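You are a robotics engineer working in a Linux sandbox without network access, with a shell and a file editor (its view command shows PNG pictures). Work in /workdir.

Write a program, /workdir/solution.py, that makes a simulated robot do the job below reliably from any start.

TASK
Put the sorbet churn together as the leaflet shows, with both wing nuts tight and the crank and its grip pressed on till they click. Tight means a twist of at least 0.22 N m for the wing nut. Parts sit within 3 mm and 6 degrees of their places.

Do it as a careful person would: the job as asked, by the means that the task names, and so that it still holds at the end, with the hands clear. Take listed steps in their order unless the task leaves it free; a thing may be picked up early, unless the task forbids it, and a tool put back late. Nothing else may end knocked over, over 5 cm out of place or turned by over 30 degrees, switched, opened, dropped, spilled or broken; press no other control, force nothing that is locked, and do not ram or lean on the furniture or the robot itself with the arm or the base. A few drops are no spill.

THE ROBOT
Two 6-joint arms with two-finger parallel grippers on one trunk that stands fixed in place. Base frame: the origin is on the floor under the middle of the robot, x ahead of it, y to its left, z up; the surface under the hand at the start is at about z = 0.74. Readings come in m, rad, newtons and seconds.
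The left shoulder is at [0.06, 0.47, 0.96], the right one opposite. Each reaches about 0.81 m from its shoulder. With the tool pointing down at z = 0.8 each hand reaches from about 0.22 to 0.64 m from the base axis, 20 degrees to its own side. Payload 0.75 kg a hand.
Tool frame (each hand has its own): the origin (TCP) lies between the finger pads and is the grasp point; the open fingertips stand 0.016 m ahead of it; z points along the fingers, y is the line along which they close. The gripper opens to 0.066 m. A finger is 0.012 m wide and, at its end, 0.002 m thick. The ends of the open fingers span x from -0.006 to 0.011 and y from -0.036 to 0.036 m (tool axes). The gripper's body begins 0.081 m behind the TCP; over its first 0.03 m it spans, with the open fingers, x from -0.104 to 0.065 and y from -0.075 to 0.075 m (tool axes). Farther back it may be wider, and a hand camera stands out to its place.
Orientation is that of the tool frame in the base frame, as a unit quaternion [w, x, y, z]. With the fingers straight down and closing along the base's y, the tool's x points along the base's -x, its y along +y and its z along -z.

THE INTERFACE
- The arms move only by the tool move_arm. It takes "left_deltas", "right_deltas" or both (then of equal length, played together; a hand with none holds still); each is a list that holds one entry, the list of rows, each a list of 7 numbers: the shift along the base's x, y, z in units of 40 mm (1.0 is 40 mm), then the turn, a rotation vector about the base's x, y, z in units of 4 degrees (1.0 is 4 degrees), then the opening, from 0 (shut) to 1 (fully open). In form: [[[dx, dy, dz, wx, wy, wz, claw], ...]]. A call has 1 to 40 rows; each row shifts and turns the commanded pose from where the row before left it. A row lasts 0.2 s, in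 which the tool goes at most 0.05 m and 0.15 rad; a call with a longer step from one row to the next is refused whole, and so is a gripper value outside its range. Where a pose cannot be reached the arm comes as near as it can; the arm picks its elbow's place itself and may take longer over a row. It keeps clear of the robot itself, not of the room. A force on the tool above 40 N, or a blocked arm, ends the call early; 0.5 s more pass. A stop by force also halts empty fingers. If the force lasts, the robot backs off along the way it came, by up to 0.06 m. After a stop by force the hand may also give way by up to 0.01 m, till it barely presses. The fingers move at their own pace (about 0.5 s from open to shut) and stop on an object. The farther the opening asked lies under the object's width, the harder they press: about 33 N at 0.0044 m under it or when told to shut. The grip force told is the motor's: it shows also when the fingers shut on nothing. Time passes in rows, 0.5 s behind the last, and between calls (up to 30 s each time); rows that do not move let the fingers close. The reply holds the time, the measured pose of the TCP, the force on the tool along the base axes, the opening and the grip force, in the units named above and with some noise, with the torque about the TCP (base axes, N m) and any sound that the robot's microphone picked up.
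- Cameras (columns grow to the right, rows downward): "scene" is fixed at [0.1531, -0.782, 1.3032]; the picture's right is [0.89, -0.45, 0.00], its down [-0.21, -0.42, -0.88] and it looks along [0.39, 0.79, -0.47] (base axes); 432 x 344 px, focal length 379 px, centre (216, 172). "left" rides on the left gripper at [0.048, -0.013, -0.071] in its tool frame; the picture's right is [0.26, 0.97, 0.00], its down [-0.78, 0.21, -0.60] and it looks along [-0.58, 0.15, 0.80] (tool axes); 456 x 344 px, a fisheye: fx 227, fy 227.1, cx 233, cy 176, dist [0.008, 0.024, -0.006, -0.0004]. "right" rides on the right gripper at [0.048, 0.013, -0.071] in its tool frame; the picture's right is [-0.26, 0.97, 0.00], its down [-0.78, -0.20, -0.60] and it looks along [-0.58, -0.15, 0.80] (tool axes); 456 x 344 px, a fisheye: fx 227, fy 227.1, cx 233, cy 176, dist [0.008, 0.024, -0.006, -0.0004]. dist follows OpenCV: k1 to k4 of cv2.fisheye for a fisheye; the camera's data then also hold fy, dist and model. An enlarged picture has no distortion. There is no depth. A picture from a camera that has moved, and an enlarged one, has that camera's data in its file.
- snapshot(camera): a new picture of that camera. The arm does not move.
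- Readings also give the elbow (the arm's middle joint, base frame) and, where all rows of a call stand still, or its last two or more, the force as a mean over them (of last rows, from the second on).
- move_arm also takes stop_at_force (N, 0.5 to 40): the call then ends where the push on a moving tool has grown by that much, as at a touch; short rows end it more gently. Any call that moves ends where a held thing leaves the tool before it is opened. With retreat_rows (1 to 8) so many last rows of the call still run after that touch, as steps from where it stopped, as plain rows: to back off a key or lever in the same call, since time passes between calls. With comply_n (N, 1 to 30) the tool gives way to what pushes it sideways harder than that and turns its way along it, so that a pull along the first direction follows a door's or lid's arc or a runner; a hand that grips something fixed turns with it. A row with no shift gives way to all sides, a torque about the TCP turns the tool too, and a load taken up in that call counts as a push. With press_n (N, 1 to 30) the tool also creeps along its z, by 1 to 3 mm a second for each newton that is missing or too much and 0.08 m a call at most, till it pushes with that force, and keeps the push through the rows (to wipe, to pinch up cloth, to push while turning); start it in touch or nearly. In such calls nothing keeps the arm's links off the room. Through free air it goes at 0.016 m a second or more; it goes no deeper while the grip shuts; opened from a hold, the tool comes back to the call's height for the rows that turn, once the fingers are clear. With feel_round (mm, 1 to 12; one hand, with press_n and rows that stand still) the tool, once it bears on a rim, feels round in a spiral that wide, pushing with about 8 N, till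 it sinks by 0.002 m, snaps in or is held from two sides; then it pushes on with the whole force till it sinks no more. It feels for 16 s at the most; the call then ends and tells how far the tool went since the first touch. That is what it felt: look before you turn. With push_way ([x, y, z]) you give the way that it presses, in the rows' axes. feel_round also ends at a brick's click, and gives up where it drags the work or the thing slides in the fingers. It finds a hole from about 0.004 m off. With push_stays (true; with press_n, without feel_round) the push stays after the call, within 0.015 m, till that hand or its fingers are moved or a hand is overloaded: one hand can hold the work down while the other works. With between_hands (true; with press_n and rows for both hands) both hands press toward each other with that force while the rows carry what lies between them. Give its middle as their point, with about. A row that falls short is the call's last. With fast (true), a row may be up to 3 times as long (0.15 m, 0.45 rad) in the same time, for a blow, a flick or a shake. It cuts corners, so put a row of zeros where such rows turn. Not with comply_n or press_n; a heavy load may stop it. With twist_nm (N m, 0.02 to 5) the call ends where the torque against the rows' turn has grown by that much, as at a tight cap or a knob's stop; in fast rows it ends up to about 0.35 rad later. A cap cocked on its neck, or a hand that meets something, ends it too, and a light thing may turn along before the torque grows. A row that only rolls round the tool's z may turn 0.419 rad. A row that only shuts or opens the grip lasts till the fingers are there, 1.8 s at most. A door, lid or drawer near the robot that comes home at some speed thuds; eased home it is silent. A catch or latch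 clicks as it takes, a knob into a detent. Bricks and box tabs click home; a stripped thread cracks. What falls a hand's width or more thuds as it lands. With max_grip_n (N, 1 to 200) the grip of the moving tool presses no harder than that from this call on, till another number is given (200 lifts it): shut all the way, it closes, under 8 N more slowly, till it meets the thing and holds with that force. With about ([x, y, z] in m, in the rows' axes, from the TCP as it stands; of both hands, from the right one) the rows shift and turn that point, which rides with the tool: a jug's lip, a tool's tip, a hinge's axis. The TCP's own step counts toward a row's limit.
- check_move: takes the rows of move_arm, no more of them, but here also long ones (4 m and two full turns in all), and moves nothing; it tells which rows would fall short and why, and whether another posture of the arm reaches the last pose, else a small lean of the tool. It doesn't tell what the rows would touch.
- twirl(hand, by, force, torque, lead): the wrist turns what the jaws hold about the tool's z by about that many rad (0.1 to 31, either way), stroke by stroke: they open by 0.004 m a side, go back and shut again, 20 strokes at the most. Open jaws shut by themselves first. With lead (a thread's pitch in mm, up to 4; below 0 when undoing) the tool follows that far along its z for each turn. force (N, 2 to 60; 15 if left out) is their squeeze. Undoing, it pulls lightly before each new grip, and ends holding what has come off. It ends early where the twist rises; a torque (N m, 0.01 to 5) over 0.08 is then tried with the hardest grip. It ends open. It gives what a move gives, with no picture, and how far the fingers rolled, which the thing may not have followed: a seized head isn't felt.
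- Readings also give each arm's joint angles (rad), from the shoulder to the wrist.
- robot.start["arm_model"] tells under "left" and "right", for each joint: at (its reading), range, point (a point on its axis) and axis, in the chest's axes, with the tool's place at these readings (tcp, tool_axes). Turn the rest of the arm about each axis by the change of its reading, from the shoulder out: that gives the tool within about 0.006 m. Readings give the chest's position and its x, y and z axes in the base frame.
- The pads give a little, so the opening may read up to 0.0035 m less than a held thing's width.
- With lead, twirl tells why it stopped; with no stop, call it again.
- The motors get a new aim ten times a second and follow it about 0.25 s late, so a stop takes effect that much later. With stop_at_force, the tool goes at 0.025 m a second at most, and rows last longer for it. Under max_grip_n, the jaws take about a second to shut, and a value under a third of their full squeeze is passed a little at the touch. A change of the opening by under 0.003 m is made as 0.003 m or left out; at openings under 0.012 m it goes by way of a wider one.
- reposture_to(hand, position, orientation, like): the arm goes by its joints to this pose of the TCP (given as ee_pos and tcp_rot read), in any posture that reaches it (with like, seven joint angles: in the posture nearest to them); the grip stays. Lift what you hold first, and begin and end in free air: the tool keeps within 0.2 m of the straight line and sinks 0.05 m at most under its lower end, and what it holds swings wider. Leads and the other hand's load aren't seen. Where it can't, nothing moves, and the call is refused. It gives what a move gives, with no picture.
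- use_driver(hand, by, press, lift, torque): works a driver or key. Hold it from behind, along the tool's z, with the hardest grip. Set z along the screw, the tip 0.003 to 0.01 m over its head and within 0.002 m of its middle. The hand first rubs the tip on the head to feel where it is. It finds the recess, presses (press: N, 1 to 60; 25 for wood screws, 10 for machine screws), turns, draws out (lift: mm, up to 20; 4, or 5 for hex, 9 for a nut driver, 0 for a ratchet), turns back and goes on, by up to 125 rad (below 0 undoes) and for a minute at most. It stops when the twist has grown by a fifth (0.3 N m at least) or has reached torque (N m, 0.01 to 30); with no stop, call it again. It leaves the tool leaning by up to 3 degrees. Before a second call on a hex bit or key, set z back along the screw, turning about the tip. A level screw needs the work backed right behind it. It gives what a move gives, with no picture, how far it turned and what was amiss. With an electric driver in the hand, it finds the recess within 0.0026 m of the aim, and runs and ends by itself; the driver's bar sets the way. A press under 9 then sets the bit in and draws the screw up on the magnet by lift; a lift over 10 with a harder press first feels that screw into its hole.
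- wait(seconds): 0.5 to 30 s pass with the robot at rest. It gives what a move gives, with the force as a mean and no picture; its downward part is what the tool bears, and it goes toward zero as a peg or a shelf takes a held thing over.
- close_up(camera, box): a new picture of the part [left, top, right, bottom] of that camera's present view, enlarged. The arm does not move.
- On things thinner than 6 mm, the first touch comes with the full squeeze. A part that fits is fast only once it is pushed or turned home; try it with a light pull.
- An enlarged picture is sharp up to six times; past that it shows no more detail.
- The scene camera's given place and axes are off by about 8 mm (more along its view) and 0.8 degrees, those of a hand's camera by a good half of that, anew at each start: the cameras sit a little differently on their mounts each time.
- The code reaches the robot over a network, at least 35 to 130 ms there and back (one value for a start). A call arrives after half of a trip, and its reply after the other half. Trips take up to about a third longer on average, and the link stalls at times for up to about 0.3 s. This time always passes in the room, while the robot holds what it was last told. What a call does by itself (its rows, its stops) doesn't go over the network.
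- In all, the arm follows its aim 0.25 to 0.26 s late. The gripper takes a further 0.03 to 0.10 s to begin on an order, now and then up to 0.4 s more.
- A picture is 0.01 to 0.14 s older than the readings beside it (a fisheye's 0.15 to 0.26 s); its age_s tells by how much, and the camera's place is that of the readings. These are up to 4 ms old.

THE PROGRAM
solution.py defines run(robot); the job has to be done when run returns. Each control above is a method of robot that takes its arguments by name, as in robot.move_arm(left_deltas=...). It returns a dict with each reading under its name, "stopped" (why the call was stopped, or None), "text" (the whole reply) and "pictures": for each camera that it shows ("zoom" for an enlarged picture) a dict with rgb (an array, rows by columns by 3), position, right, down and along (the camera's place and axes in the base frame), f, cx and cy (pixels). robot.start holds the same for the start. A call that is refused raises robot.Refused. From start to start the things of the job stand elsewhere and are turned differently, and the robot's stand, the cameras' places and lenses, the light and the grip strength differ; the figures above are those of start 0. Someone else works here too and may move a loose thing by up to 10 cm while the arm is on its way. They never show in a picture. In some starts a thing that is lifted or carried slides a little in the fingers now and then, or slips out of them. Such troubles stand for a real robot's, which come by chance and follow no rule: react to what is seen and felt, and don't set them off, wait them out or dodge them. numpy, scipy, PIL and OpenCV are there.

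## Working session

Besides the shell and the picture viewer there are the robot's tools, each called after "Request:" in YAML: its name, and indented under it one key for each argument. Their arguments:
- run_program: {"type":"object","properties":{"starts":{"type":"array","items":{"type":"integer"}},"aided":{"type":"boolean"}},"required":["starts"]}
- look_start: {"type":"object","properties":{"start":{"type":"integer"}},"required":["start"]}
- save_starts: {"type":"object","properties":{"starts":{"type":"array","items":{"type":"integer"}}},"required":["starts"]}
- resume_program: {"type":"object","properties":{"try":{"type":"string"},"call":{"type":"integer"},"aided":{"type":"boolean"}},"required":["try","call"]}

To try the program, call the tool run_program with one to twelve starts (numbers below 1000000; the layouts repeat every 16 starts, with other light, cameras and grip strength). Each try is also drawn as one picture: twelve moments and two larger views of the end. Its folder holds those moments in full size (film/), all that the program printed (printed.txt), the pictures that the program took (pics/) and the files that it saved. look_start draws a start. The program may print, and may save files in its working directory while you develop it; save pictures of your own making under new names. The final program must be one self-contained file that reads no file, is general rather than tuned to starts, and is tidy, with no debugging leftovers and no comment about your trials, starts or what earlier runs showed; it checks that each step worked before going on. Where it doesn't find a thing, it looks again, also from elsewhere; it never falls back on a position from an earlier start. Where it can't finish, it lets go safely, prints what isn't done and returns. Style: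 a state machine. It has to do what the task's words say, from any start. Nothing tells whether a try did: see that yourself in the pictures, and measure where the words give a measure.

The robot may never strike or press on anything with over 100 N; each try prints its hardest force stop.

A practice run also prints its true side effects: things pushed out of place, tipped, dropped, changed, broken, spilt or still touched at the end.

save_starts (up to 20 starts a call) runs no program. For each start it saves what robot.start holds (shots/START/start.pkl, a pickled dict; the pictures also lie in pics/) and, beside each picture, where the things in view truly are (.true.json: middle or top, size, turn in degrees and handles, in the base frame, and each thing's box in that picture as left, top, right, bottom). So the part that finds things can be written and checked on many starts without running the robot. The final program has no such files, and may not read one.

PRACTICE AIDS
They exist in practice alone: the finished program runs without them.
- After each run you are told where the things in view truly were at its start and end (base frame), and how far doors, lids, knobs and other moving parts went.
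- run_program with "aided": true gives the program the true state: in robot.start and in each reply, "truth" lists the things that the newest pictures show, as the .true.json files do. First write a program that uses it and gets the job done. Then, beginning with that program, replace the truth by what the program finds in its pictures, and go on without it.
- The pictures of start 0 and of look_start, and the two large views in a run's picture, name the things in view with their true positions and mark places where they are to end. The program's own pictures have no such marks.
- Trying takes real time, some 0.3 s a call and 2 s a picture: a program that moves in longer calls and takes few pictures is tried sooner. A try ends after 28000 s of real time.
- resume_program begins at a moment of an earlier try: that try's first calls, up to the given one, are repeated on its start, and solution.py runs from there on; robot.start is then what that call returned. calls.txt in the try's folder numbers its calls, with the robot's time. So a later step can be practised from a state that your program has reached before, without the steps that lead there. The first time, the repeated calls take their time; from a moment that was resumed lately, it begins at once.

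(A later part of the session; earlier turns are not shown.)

```bash
cd /workdir; cat src/b_shapes.py src/e_plan.py
```

```text
# ------------------------------------------------------------------------------------------------------ shapes

COLOURS = ('blue', 'green', 'red', 'yellow', 'wood', 'pale', 'metal', 'dark')
SHARP = np.zeros((2, 3))


class Convex:
    """A convex piece: half-spaces, cut by a round wall about the z of its frame if it has a radius."""

    def __init__(self, planes, radius=None, pose=np.eye(4)):
        self.planes, self.radius, self.pose = np.array(planes, float), radius, pose
        self.lines, self.circles = [], []

    def moved(self, M):
        piece = Convex(self.planes, self.radius, M @ self.pose)
        piece.lines, piece.circles = self.lines, self.circles
        return piece

    def span(self, eye, points, grow, widen):
        """Where the rays from eye to the points enter and leave the piece, as fractions of their length."""
        R, p = self.pose[:3, :3], self.pose[:3, 3]
        o, d = (eye - p) @ R, (points - eye) @ R
        rate = d @ self.planes[:, :3].T
        rate[rate == 0] = 1e-12
        t = (grow - self.planes[:, 3] - o @ self.planes[:, :3].T) / rate
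        a, b = np.where(rate < 0, t, -9.).max(1), np.where(rate > 0, t, 9.).min(1)
        if self.radius:
            o, d = o[..., :2], d[:, :2] + 1e-9
            A, B = (d * d).sum(1), (d * o).sum(1)
            disc = B * B - A * ((o * o).sum(-1) - (self.radius + widen) ** 2)
            root = np.sqrt(np.maximum(disc, 0))
            a, b = np.maximum(a, (-B - root) / A), np.where(disc > 0, np.minimum(b, (root - B) / A), -9.)
        return a, b


def hull(corners, pose=np.eye(4)):
    """The convex piece with these corners (mm). A blunt edge carries its faces' normals: it shows only in outline."""
    corners = np.array(corners, float) * MM
    faces = ConvexHull(corners)
    piece = Convex(np.unique(faces.equations.round(7), axis=0), None, pose)
    for i, triangle in enumerate(faces.simplices):
        for k, j in enumerate(faces.neighbors[i]):
            normals = faces.equations[[i, j], :3]
            if i < j and normals[0] @ normals[1] < .999:
                piece.lines.append((*corners[np.delete(triangle, k)], normals * (normals[0] @ normals[1] > .64)))
    return piece


def box(xs, ys, zs, pose=np.eye(4)):
    return hull(list(itertools.product(xs, ys, zs)), pose)


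def rod(radius, bottom, top, x=0., rims=(True, True)):
    """An upright cylinder (mm); rims tells which of its two rims show as edges."""
    piece = Convex([(0, 0, -1, bottom * MM), (0, 0, 1, -top * MM)], radius * MM, shift(x * MM))
    piece.circles = [z * MM for z, shows in zip((bottom, top), rims) if shows]
    return piece


def bore(radius, bottom, top, x=0.):
    """A hole of which only the upper rim shows."""
    return rod(radius, bottom, top, x, (False, True))


def ring(radius, z, angles):
    return [(radius * np.cos(a * DEG), radius * np.sin(a * DEG), z) for a in angles]


class Shape:
    """Solids, each (colour, body, holes...), with points along their edges."""

    def __init__(self, solids, step=MM):
        self.solids, self.walls, runs, faces = solids, [], [], []

        def spread(length):
            n = max(2, int(length / step))
            return (np.arange(n) + .5) / n

        for colour, body, *holes in solids:
            for piece in (body, *holes):
                own = [(a + np.outer(.04 + .92 * spread(norm(b - a)), b - a), unit(b - a), normals)
                       for a, b, normals in piece.lines]
                for z in piece.circles:
                    a = 2 * np.pi * spread(2 * np.pi * piece.radius)
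                    own.append((np.c_[piece.radius * np.cos(a), piece.radius * np.sin(a), z + 0 * a],
                                np.c_[-np.sin(a), np.cos(a), 0 * a], SHARP))
                for p, d, normals in own:
                    faces += [normals @ piece.pose[:3, :3].T] * len(p)
                    runs.append((move(piece.pose, p), np.broadcast_to(d, p.shape) @ piece.pose[:3, :3].T,
                                 np.full(len(p), COLOURS.index(colour)), np.full(len(p), len(runs))))
            if body.radius:
                bottom, top = body.planes[0, 3], -body.planes[1, 3]
                self.walls.append((body, bottom + (top - bottom) * spread(top - bottom), COLOURS.index(colour)))
        self.fixed = [np.concatenate(column) for column in zip(*runs)]
        self.points, self.faces = self.fixed[0], np.array(faces)
        self.middle = (self.points.min(0) + self.points.max(0)) / 2
        self.radius = norm(self.points - self.middle).max() + 2 * MM

    def edges(self, eye):
        """Edge points, directions, colours and edge numbers as seen from eye, with the outlines of round walls."""
        shown = (self.faces * (eye - self.points)[:, None]).sum(-1).prod(-1) <= 0
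        runs = [[column[shown] for column in self.fixed]]
        for body, z, colour in self.walls:
            o = move(inv(body.pose), eye)
            half = np.arccos(min(1., body.radius / (norm(o[:2]) + 1e-9)))
            for a in heading(o) + np.array(both(half)) if half > .2 else ():
                points = move(body.pose @ turn('z', a), np.c_[body.radius + 0 * z, 0 * z, z])
                runs.append((points, np.tile(body.pose[:3, 2], (len(z), 1)), np.full(len(z), colour),
                             np.full(len(z), self.fixed[3][-1] + len(runs))))
        return [np.concatenate(column) for column in zip(*runs)]

    def strike(self, eye, points, grow=-.15 * MM):
        """How far along each ray from eye to a point the shape begins (1: it does not), and its colour there."""
        first, colours = np.ones(len(points)), np.full(len(points), -1)
        eye = np.broadcast_to(eye, points.shape)
        d = points - eye
        t = np.clip((d * (self.middle - eye)).sum(1) / (d * d).sum(1), 0, 1)
        near = np.flatnonzero(norm(eye + t[:, None] * d - self.middle) < self.radius + max(grow, 0))
        eye, points = eye[near], points[near]
        for colour, body, *holes in self.solids if len(near) else ():
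            a, b = body.span(eye, points, grow, grow)
            a = np.maximum(a, 0)
            for hole in holes:
                into, out = hole.span(eye, points, abs(grow) + 1e-6, 1e-6 - grow)
                a = np.where((into <= a) & (out > a), out, a)
            hit = (a < b) & (a < first[near])
            first[near[hit]], colours[near[hit]] = a[hit], COLOURS.index(colour)
        return first, colours

    def hides(self, pose, eye, points, grow=-.15 * MM):
        """Which of the points the shape hides from the eye when it stands at pose."""
        back = inv(pose)
        return self.strike(move(back, eye), move(back, points), grow)[0] < 1

    def from_above(self, pose, step):
        """The points where upright rays on a grid meet the shape, and its colours there."""
        points = move(pose, self.points)
        low, high = points.min(0) - MM, points.max(0) + MM
        x, y = np.meshgrid(*[np.arange(low[k] + .6 * step, high[k], step) for k in range(2)])
        top, bottom = (np.c_[x.ravel(), y.ravel(), np.full(x.size, z)] for z in (high[2], low[2]))
        t, colours = self.strike(move(inv(pose), top), move(inv(pose), bottom), 0)
        return (top + t[:, None] * (bottom - top))[t < 1], colours[t < 1]


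def tub_shape():
    inside = rod(85.5, 18, 140, rims=(False, False))
    return Shape([('wood', rod(96.3, 0, 140), bore(85.5, 18, 140)),
                  ('wood', rod(97.4, 18.5, 36), inside), ('wood', rod(97.4, 105, 122), inside)]
                 + [('green', box((k * 97.6, k * 125.1), both(12.8), (100, 170))) for k in both(1)]
                 + [('metal', bore(3.7, 170, 198, k * STUD / MM)) for k in both(1)]
                 + [('wood', box((54.5, 85.5), both(2.9), (18, 120), turn('z', k * np.pi / 2))) for k in range(4)], 2 * MM)


def pack_shape():
    facets = np.linspace(-36.1, 36.1, 9)
    body = hull([p for z in (0, 114.5) for p in ring(81.9, z, facets) + ring(55.3, z, both(36.1))], shift(-CAP))
    body.lines = [(a, b, normals) for a, b, normals in body.lines if min(a[0], b[0]) > .05 or a[1] * b[1] > 0]
    hollow = rod(55.3, 0, 114.5, -CAP / MM, (False, False))
    for z in (0, 114.5):
        arc = np.array(ring(55.3, z, facets)) * MM
        body.lines += [(a, b, SHARP) for a, b in zip(arc, arc[1:])]
    return Shape([('blue', body, hollow), ('pale', rod(10.1, 114.5, 148.2))])


def nut_shape():
    wing = ((6.8, 3.8), (20.5, 9), (20.5, 22), (6.8, 17.3))
    return Shape([('metal', rod(10, 0, 16.2), bore(4.2, 0, 16.2))]
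                 + [('metal', hull([(k * x, y, z) for y in both(2.7) for x, z in wing])) for k in both(1)])


def grip_shape():
    head = hull([p for r, z in ((11.8, 27.3), (14.5, 41), (13, 50), (6.9, 55)) for p in ring(r, z, np.arange(7.5, 360, 15))])
    head.lines = [(a, b, SHARP if np.allclose((a[2], b[2]), 50 * MM) else normals)
                  for a, b, normals in head.lines if max(a[2], b[2]) > 28 * MM]
    return Shape([('wood', rod(11.8, 0, 27.3, rims=(True, False)), rod(4.2, 0, 28, rims=(True, False))), ('wood', head)])


def dasher_shape():
    return Shape([('metal', rod(4.5, 0, 8)), ('metal', rod(6.85, 8, 181)), ('metal', box(both(4.2), both(4.2), (181, 197.5)))]
                 + [('pale', box((k * 29.5, k * 39.5), both(6), (12.5, 106))) for k in both(1)]
                 + [('pale', box(both(29.5), both(3.5), (z - 5.7, z + 5.7))) for z in (21, 60, 99)])


STUD, CAP, PIN, NECK = .112, .068, .072, .168
STUDS = np.outer(both(STUD), (1, 0, 0))
SHAPES = {
    'tub': tub_shape(), 'pack': pack_shape(), 'nut': nut_shape(), 'grip': grip_shape(), 'dasher': dasher_shape(),
    'can': Shape([('metal', rod(45, 0, 128), bore(42.2, 4, 128)), ('metal', bore(9.2, 4, 14), bore(6, 4, 14))]),
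    'lid': Shape([('metal', rod(41, 0, 8, rims=(True, False)), rod(7.4, 0, 30, rims=(True, False))),
                  ('metal', rod(47, 8, 12), rod(7.4, 0, 30, rims=(False, False))),
                  ('metal', rod(15, 12, 30), bore(7.4, 0, 30))]),
    'bridge': Shape([('green', box(both(128), both(18), (0, 12)), rod(11, 0, 12),
                      *[rod(4.5, 0, 12, k * STUD / MM) for k in both(1)])]
                    + [('green', box((k * 34.5, k * 77.5), both(2.8), (12, 17.5))) for k in both(1)]),
    'bush': Shape([('yellow', rod(10, 0, 10, rims=(True, False)), rod(7.3, 0, 22, rims=(True, False))),
                   ('yellow', rod(16, 10, 22), bore(7.3, 0, 22))]),
    'crank': Shape([('red', box(both(12.8), both(12.8), (0, 16.5)), box(both(5), both(5), (0, 16.5))),
                    ('red', box((12.8, 81.5), both(7.8), (0, 8.3))), ('metal', rod(3.85, 8.3, 35, PIN / MM))]),
}


def finger_shape():
    tip, neck, base, root = ([(x, y, z) for x in xs for y in ys] for xs, ys, z in (
        ((-5.2, 6), (1, 3.2), 17), ((-20, 21), (6.5, 22), -38), ((-28, 33), (8, 25), -53), ((-24, 26), (8, 25), -80)))
    return Shape([('dark', hull(tip + neck)), ('dark', hull(neck + base + root))], 7 * MM)


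FINGER, OPEN = finger_shape(), .066
BODY = Shape([('dark', box(both(22), both(75), (-105, -78))), ('dark', box((38, 65), both(24), (-90, -64))),
              ('dark', box((-104, 40), both(32), (-235, -84)))], 20 * MM)


def fingers(tool, gap):
    """The two fingers of a tool as (shape, pose)."""
    return [(FINGER, tool @ np.diag([1., k, 1, 1]) @ shift(y=gap / 2)) for k in both(1)]


# ------------------------------------------------------------------------------------------------------- parts

def lying(shape, down):
    """The pose of a shape that rests, over the origin, on the face of its hull that is nearest to facing down."""
    normals = ConvexHull(shape.points).equations[:, :3]
    normal = normals[(normals @ unit(np.array(down, float))).argmax()]
    pose = frame(Rotation.align_vectors([-UP], [normal])[0].as_matrix())
    points = move(pose, shape.points)
    return shift(*-(points.min(0) + points.max(0))[:2] / 2, -points[:, 2].min()) @ pose


def pinches(point, width, azimuths, leans, reach=6):
    """Grasps as (tool in the part's frame, width) that close level on a point (mm), from above or leaning.

    The point lies `reach` mm ahead of the TCP. At azimuth 0 the fingers close along the part's y.
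    """
    return [(frame(p=np.array(point) * MM) @ turn('z', a * DEG) @ turn('y', -lean * DEG) @ DOWN @ shift(z=-reach * MM),
             width * MM) for a in azimuths for lean in leans]


class Kind:
    """What parts of one sort share: shape, turns about z that leave it alike, ways to rest and grasps.

    Rough grasps serve only to move it over the table, and poor ones only where no other will do. A part that swings
    is left to hang upright in the fingers.
    """

    def __init__(self, name, symmetry, usual, other, grasps, rough=(), poor=(), swings=False):
        self.name, self.shape, self.swings = name, SHAPES[name], swings
        self.alike = turn('z', np.arange(symmetry) * 2 * np.pi / symmetry)
        self.rests = [lying(self.shape, down) for down in usual + other]
        self.usual = self.rests[:len(usual)]
        self.grasps, self.widths = (np.array(column) for column in zip(*grasps, *rough, *poor))
        self.fitting = np.arange(len(self.grasps)) < len(grasps)
        self.poor = np.arange(len(self.grasps)) >= len(grasps) + len(rough)

    def yaws(self, rest):
        """The turns on the table under which a resting part looks different."""
        period = 360 / len(self.alike) if abs(rest[2, 2]) > .99 else 360
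        return np.arange(0, period, min(15, .3 / self.shape.radius) if period > 15 else 15) * DEG


FOOT, HEAD, LEANS = (0, 0, -1), (0, 0, 1), range(-35, 56, 5)
KINDS = {kind.name: kind for kind in (
    Kind('tub', 2, [FOOT], [], [(turn('z', a * DEG) @ grasp, width) for a in (-55, -40, -25, -11, 11, 25, 40, 55)
                                for grasp, width in pinches((0, 91, 130), 11, (0, 180), range(-30, 51, 10), 8)]),
    Kind('can', 24, [FOOT], [(1, 0, 0), HEAD], pinches((0, 43.6, 116), 3, (0, 180), LEANS)),
    Kind('pack', 1, [FOOT], [(1, 0, 0), (-1, 0, 0)], pinches((0, 0, 138), 20.5, range(0, 360, 15), range(-40, 51, 10), 11)),
    Kind('dasher', 2, [(0, 1, 0)], [], pinches((0, 0, NECK / MM), 13, (90,), range(-130, 131, 5), 13.5), swings=True),
    Kind('lid', 24, [FOOT], [HEAD], pinches((0, 0, 22), 30, (0,), LEANS, 9)),
    Kind('bridge', 2, [FOOT], [HEAD, (0, 1, 0)],
         [g for x in (0, -12, -26, 26) for g in pinches((x, 0, 7), 36, (0,), LEANS[:-2], 12)]),
    Kind('bush', 24, [FOOT], [HEAD, (1, 0, -.5)], pinches((0, 0, 17), 32, (0,), LEANS, 12)),
    Kind('nut', 2, [FOOT], [(.4, 1, -.1), HEAD], pinches((0, 0, 11), 20, (0,), (0,), 10),
         pinches((0, 0, 10), 20, (0, -20, 20), LEANS, 10) + pinches((0, 0, 15), 41, (90,), LEANS, 10),
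         pinches((0, 0, 10), 20, (-40, 40), LEANS[-4:], 10) + pinches((17.5, 0, 15), 5.4, (0, 180), LEANS[-4:], 13)),
    Kind('crank', 1, [FOOT, (0, 1, 0), (0, -1, 0)], [HEAD], pinches((0, 0, 8), 26, (0, 180), LEANS, 11),
         pinches((PIN / MM, 0, 25), 8, (90, 270), range(-135, 136, 5), 10)
         + [(shift(z=8.2 * MM) @ turn('x', a * np.pi / 2) @ turn('z', b) @ grasp, width) for a in both(1) for b in (0, np.pi)
            for grasp, width in pinches((0, 0, 0), 16.5, (0,), LEANS, 9)]),
    Kind('grip', 8, [(1, 0, -.05)], [FOOT], pinches((0, 0, 24), 22.5, (0,), range(-90, 91, 5), 9),
         [(shift(z=27.5 * MM) @ turn('x', np.pi / 2) @ turn('z', a) @ grasp, width) for a in (0, np.pi)
          for grasp, width in pinches((0, 0, 0), 55, (0,), range(-20, 25, 5), 11)],
         [(shift(z=20 * MM) @ turn('x', np.pi / 2) @ grasp, width)
          for grasp, width in pinches((0, 0, 0), 23.5, (70, 110, 250, 290), LEANS[-7:], 9)]))}


# ---------------------------------------------------------------------------------------------------- planning

HOVER, OPENING, REGRASP = .055, 16 * MM, 2.5


def lattice(xs, ys, zs, step):
    """Points on the faces of a box (mm)."""
    axes = [np.linspace(a, b, int((b - a) / step) + 2) for a, b in (xs, ys, zs)]
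    points = np.array(list(itertools.product(*axes)))
    return points[((points == points.min(0)) | (points == points.max(0))).any(1)] * MM


def thinned(points, step):
    return points[np.unique(np.floor(points / step), axis=0, return_index=True)[1]]


def spread_out(points, count, first=0):
    """The numbers of some points that lie far from each other."""
    chosen = [first]
    while len(chosen) < min(count, len(points)):
        chosen.append(int(norm(points[:, None] - points[chosen]).min(1).argmax()))
    return chosen


FINGER_POINTS = np.r_[thinned(FINGER.points, .012), [(x * MM, y * MM, .016) for x in both(5.5) for y in (1, 3)]]
BODY_POINTS = np.concatenate([lattice(both(22), both(75), (-105, -78), 22), lattice((38, 65), both(24), (-90, -64), 25),
                              lattice((-104, -40), both(28), (-150, -84), 30), lattice(both(40), both(36), (-235, -120), 38)])
FOREARM_POINTS = lattice(both(30), both(30), (60, 280), 60)


def hand_points(gap):
    side = FINGER_POINTS + (0, gap / 2, 0)
    return np.concatenate([side, side * (1, -1, 1), BODY_POINTS])


class Part:
    """A part and where it is. It is fast once it is screwed or clicked on, and fitted once its step is done."""

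    def __init__(self, name, pose=None):
        self.name, self.kind, self.shape = name, KINDS[name], SHAPES[name]
        self.fast, self.fitted, self.failed, self.shifts = False, False, [], 0
        self.put(pose)

    def put(self, pose):
        self.pose = pose
        if pose is not None:
            self.skin = np.r_[self.shape.from_above(pose, 3 * MM)[0], move(pose, self.shape.points)]

    @property
    def middle(self):
        return move(self.pose, self.shape.middle)


class Room:
    """What a hand has to keep clear of: what stands on the table, the robot and, if it is shared, the other arm."""
    STEP, LOW, CELLS = 4 * MM, np.array([-.2, -1.]), (320, 500)
    MARGINS = ((1, 2 * MM), (2, 8 * MM), (4, 22 * MM))
    PLACES = LOW + STEP * (np.moveaxis(np.indices(CELLS), 0, -1) + .5)

    def __init__(self, arms, ground, skins=(), shared=False):
        self.arms, self.heights, self.shared = arms, ground.copy(), shared
        for skin in skins:
            np.maximum.at(self.heights.reshape(-1), self.cell(skin), skin[:, 2])
        self.grown = np.array([cv2.dilate(self.heights, cv2.getStructuringElement(cv2.MORPH_ELLIPSE, (2 * n + 1,) * 2))
                               + over for n, over in self.MARGINS]).reshape(len(self.MARGINS), -1)

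    @classmethod
    def cell(cls, points):
        i, j = (np.clip(((points[..., k] - cls.LOW[k]) / cls.STEP).astype(int), 0, cls.CELLS[k] - 1) for k in range(2))
        return i * cls.CELLS[1] + j

    def over(self, points, margin):
        return points[..., 2] - self.grown[margin, self.cell(points)]

    def spare(self, hand, q):
        """How much room the robot's own check, which goes by the readings, leaves the hand."""
        return from_body(hand, q - self.arms[hand].calibration.errors[:6])

    def clear(self, hand, q, points, margin):
        """Whether the arm, with points that ride on its tool, is clear at each of the joint angles."""
        upper, fore, tool = links(hand, q)
        margin = np.broadcast_to(margin, len(q))[:, None]
        clear = np.ones(len(q), bool)
        for some in (points[::7], points):
            for k in np.array_split(np.flatnonzero(clear), len(q) // 1000 + 1):
                clear[k] = self.over(move(tool[k], some), margin[k]).min(1) > -2 * MM
        k = np.flatnonzero(clear)
        arm, own = move(fore[k], FOREARM_POINTS), move(tool[k], points[::5])
        clear[k] = (self.over(arm, 2).min(1) > 0) & (self.spare(hand, q[k]) > (7 + 4 * margin[k, 0]) * MM)
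        for height in (.1, .17, .24):
            clear[k] &= norm(own - move(upper[k], (0, 0, height))[:, None]).min(1) > .065
        for other in self.arms.values():
            for centre, radius in self.balls(other) if self.shared and other.hand != hand else ():
                clear[k] &= norm(np.concatenate([own, arm[:, ::3]], 1) - centre).min(1) > radius + .025
        return clear

    @staticmethod
    def balls(arm):
        _, fore, tool = links(arm.hand, arm.q)
        return [(move(link, np.array(point) * MM), radius * MM) for link, point, radius in (
            (tool, (0, 0, -25), 55), (tool, (0, 0, -95), 85), (tool, (-70, 0, -115), 55), (tool, (0, 0, -190), 65),
            (fore, (0, 0, 220), 55), (fore, (0, 0, 140), 55), (fore, (0, 0, 60), 55), (fore, (0, 0, 0), 65))]

    def cost(self, hand, tools, gap, rise, spare=.03):
        """How awkward each tool pose is to come to from behind and from `rise` over it; infinite if it is not."""
        q, high, behind = (inverse(hand, poses) for poses in (tools, raised(tools, rise), backed(tools, min(rise, HOVER))))
        k = np.flatnonzero(within(np.array([q, high, behind]), spare).all(0)
                           & (np.maximum(abs(q - high), abs(q - behind)).max(1) < 1.2))
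        k = k[self.clear(hand, q[k], hand_points(gap), 0)]
        k = k[self.clear(hand, behind[k], hand_points(gap), 1)]
        cost = np.full(len(q), np.inf)
        q, least = q[k], np.min([q[k], high[k], behind[k]], 0)
        stretch = np.maximum(1.08 - least[:, 2], 0)
        cost[k] = ((slant(-tools[k, :3, 2]) / .6) ** 2 + 20 * stretch ** 2 + 40 * np.maximum(stretch - .2, 0) ** 2
                   + 8 * np.maximum(.6 - least[:, 4], 0) ** 2 + 20 * np.maximum(q[:, 1] - 1.1, 0)
                   + 120 * np.maximum(.022 - self.spare(hand, q), 0)
                   + .1 * q[:, 3] ** 2 + .03 * q[:, 5] ** 2 + 2. * ~self.clear(hand, q, hand_points(gap + 8 * MM), 0))
        return cost

    def route(self, hand, start, goal, points, rng):
        """Joint angles from start to goal that keep clear, by way of raised postures if need be; or None."""
        ends = forward(hand, np.array([start, goal]))

        def leg(a, b):
            return np.linspace(a, b, int(abs(b - a).max() / .025) + 2)

        def free(a, b):
            q = leg(a, b)
            corners = move(forward(hand, q), points[::40])
            away = np.min([norm(corners - move(end, points[::40])).max(1) for end in ends], 0)
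            q, away = q[away > .012], away[away > .012]
            return not len(q) or self.clear(hand, q, points, np.digitize(away, (.035, .08))).all()

        def vias(q):
            lifts = np.outer(np.arange(0, 1, .12), (0, -1, .2, 0, .6, 0))
            ups = inverse(hand, raised(forward(hand, q), np.arange(.04, .25, .04)))
            loose = np.abs(rng.normal(0, .6, (25, 1))) * lifts[5] + rng.normal(0, .2, (25, 6))
            tried = np.clip(np.r_[q + lifts, ups[within(ups)], q + loose], np.minimum(Q_LOW, q), np.maximum(Q_HIGH, q))
            return [via for via in tried if free(q, via)]

        if free(start, goal):
            return leg(start, goal)
        ways = sorted(((start, a, b, goal) for a, b in itertools.product(vias(start), vias(goal))),
                      key=lambda way: norm(np.diff(way, axis=0) * (1, 1, .8, .4, .5, .2)).sum())
        for way in ways[:400]:
            if free(way[1], way[2]):
                return np.concatenate([leg(a, b) for a, b in zip(way, way[1:])])
        return None

    def vantages(self, arm, target, distance, direction, cone, rng, count=4000):
        """Joint angles from which the camera sees the target over its fingers, and how far each strays from the wish."""
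        towards = unit(direction + cone * rng.normal(0, .6, (count, 3)))
        length = distance * np.exp(rng.normal(0, .15, count))
        sight = turn('x', .07 * SIDE[arm.hand]) @ turn('y', -.3)
        tools = (frame(p=target + towards * length[:, None]) @ turn('z', heading(towards)) @ turn('y', slant(towards)) @ DOWN
                 @ turn('z', rng.uniform(-np.pi, np.pi, count)) @ inv(sight) @ shift(*-arm.calibration.mount[:3, 3]))
        q = inverse(arm.hand, tools)
        ray = target + towards[:, None] * np.arange(.03, distance * .7, .008)[:, None]
        k = np.flatnonzero(within(q, .1) & (abs(q[:, 3]) < 1.5) & (q[:, 4] > .3))
        k = k[self.clear(arm.hand, q[k], hand_points(OPEN), 2)]
        if len(k) < 10 and cone < 1:
            return self.vantages(arm, target, 1.1 * distance, direction, 1.5 * cone, rng)
        if not len(k):
            raise Trouble(f'the {arm.hand} camera has no place to look from')
        blocked = (ray[k, :, 2] < self.heights.flat[self.cell(ray[k])]).any(1)
        return q[k], (norm(towards[k] - unit(direction)) / cone) ** 2 + (np.log(length[k] / distance) / .25) ** 2 + 6 * blocked


Move = collections.namedtuple('Move', 'cost part hand grasp width pose is_goal')


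def grasp_costs(room, kind, poses, rise, wanted=True):
    """For each pose of a part, each hand and each grasp: the least cost over the part's like turns, and that turn."""
    costs = np.full((len(poses), len(HANDS), len(kind.grasps), len(kind.alike)), np.inf)
    wanted = np.broadcast_to(wanted, costs.shape[1:3])
    for (h, hand), width in itertools.product(enumerate(HANDS), np.unique(kind.widths)):
        g = np.flatnonzero(wanted[h] & (kind.widths == width))
        for k in np.array_split(np.arange(len(poses)), len(poses) * len(g) * len(kind.alike) // 20000 + 1):
            tools = poses[k, None, None] @ kind.alike @ kind.grasps[g, None]
            level = (abs(tools[..., 2, 1]) < .25) & (tools[..., 2, 2] < -.3)
            cost = np.full(level.shape, np.inf)
            cost[level] = room.cost(hand, tools[level], width + OPENING, rise)
            costs[k[:, None], h, g] = cost + 2 * REGRASP * kind.poor[g, None]
    return costs.min(-1), costs.argmin(-1)


def cheapest_move(part, lift, goals, rise, stops, rooms, must_stop):
    """The first of the moves that bring a part to one of its goals, by way of stops on the table if need be.

    The rooms are those round the part, the stops and the goals.
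    """
    kind, (room, stop_room, goal_room) = part.kind, rooms
    take, take_turn = (a[0] for a in grasp_costs(room, kind, part.pose[None], lift))
    for hand, tool in part.failed:
        near = norm(offset(tool, part.pose @ kind.alike[take_turn] @ kind.grasps) * (30, 30, 30, 2, 2, 2)) < 1
        take[HANDS.index(hand)] += 2 * near[HANDS.index(hand)]
    ends, turns = grasp_costs(goal_room, kind, goals, rise, kind.fitting)
    if kind.swings:
        ends[:] = ends.min(-1, keepdims=True)
    direct, poses, first = ends.min(0), goals, ends + (np.inf if must_stop else 0)
    if (take + first).min() > 1.5 * REGRASP and np.isfinite(take).any() and not kind.swings:
        places, waste = stops()
        for wanted in (np.isfinite(take) | np.isfinite(direct), True):
            via, via_turns = grasp_costs(stop_room, kind, places, HOVER, wanted)
            onward = direct
            for _ in range(3):
                stopping = via + (REGRASP + waste + (via + onward).min((1, 2)))[:, None, None]
                onward = np.minimum(direct, stopping.min(0, initial=np.inf))
            if (take + stopping).min(initial=np.inf) < 4 * REGRASP:
                break
        poses, first, turns = np.r_[goals, places], np.r_[first, stopping], np.r_[turns, via_turns]
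    total = take + first
    p, h, g = np.unravel_index(total.argmin(), total.shape)
    start_turn = kind.alike[take_turn[h, g]]
    return Move(total.min(), part, HANDS[h], start_turn @ kind.grasps[g], kind.widths[g],
                poses[p] @ kind.alike[turns[p, h, g]] @ inv(start_turn), p < len(goals))
```

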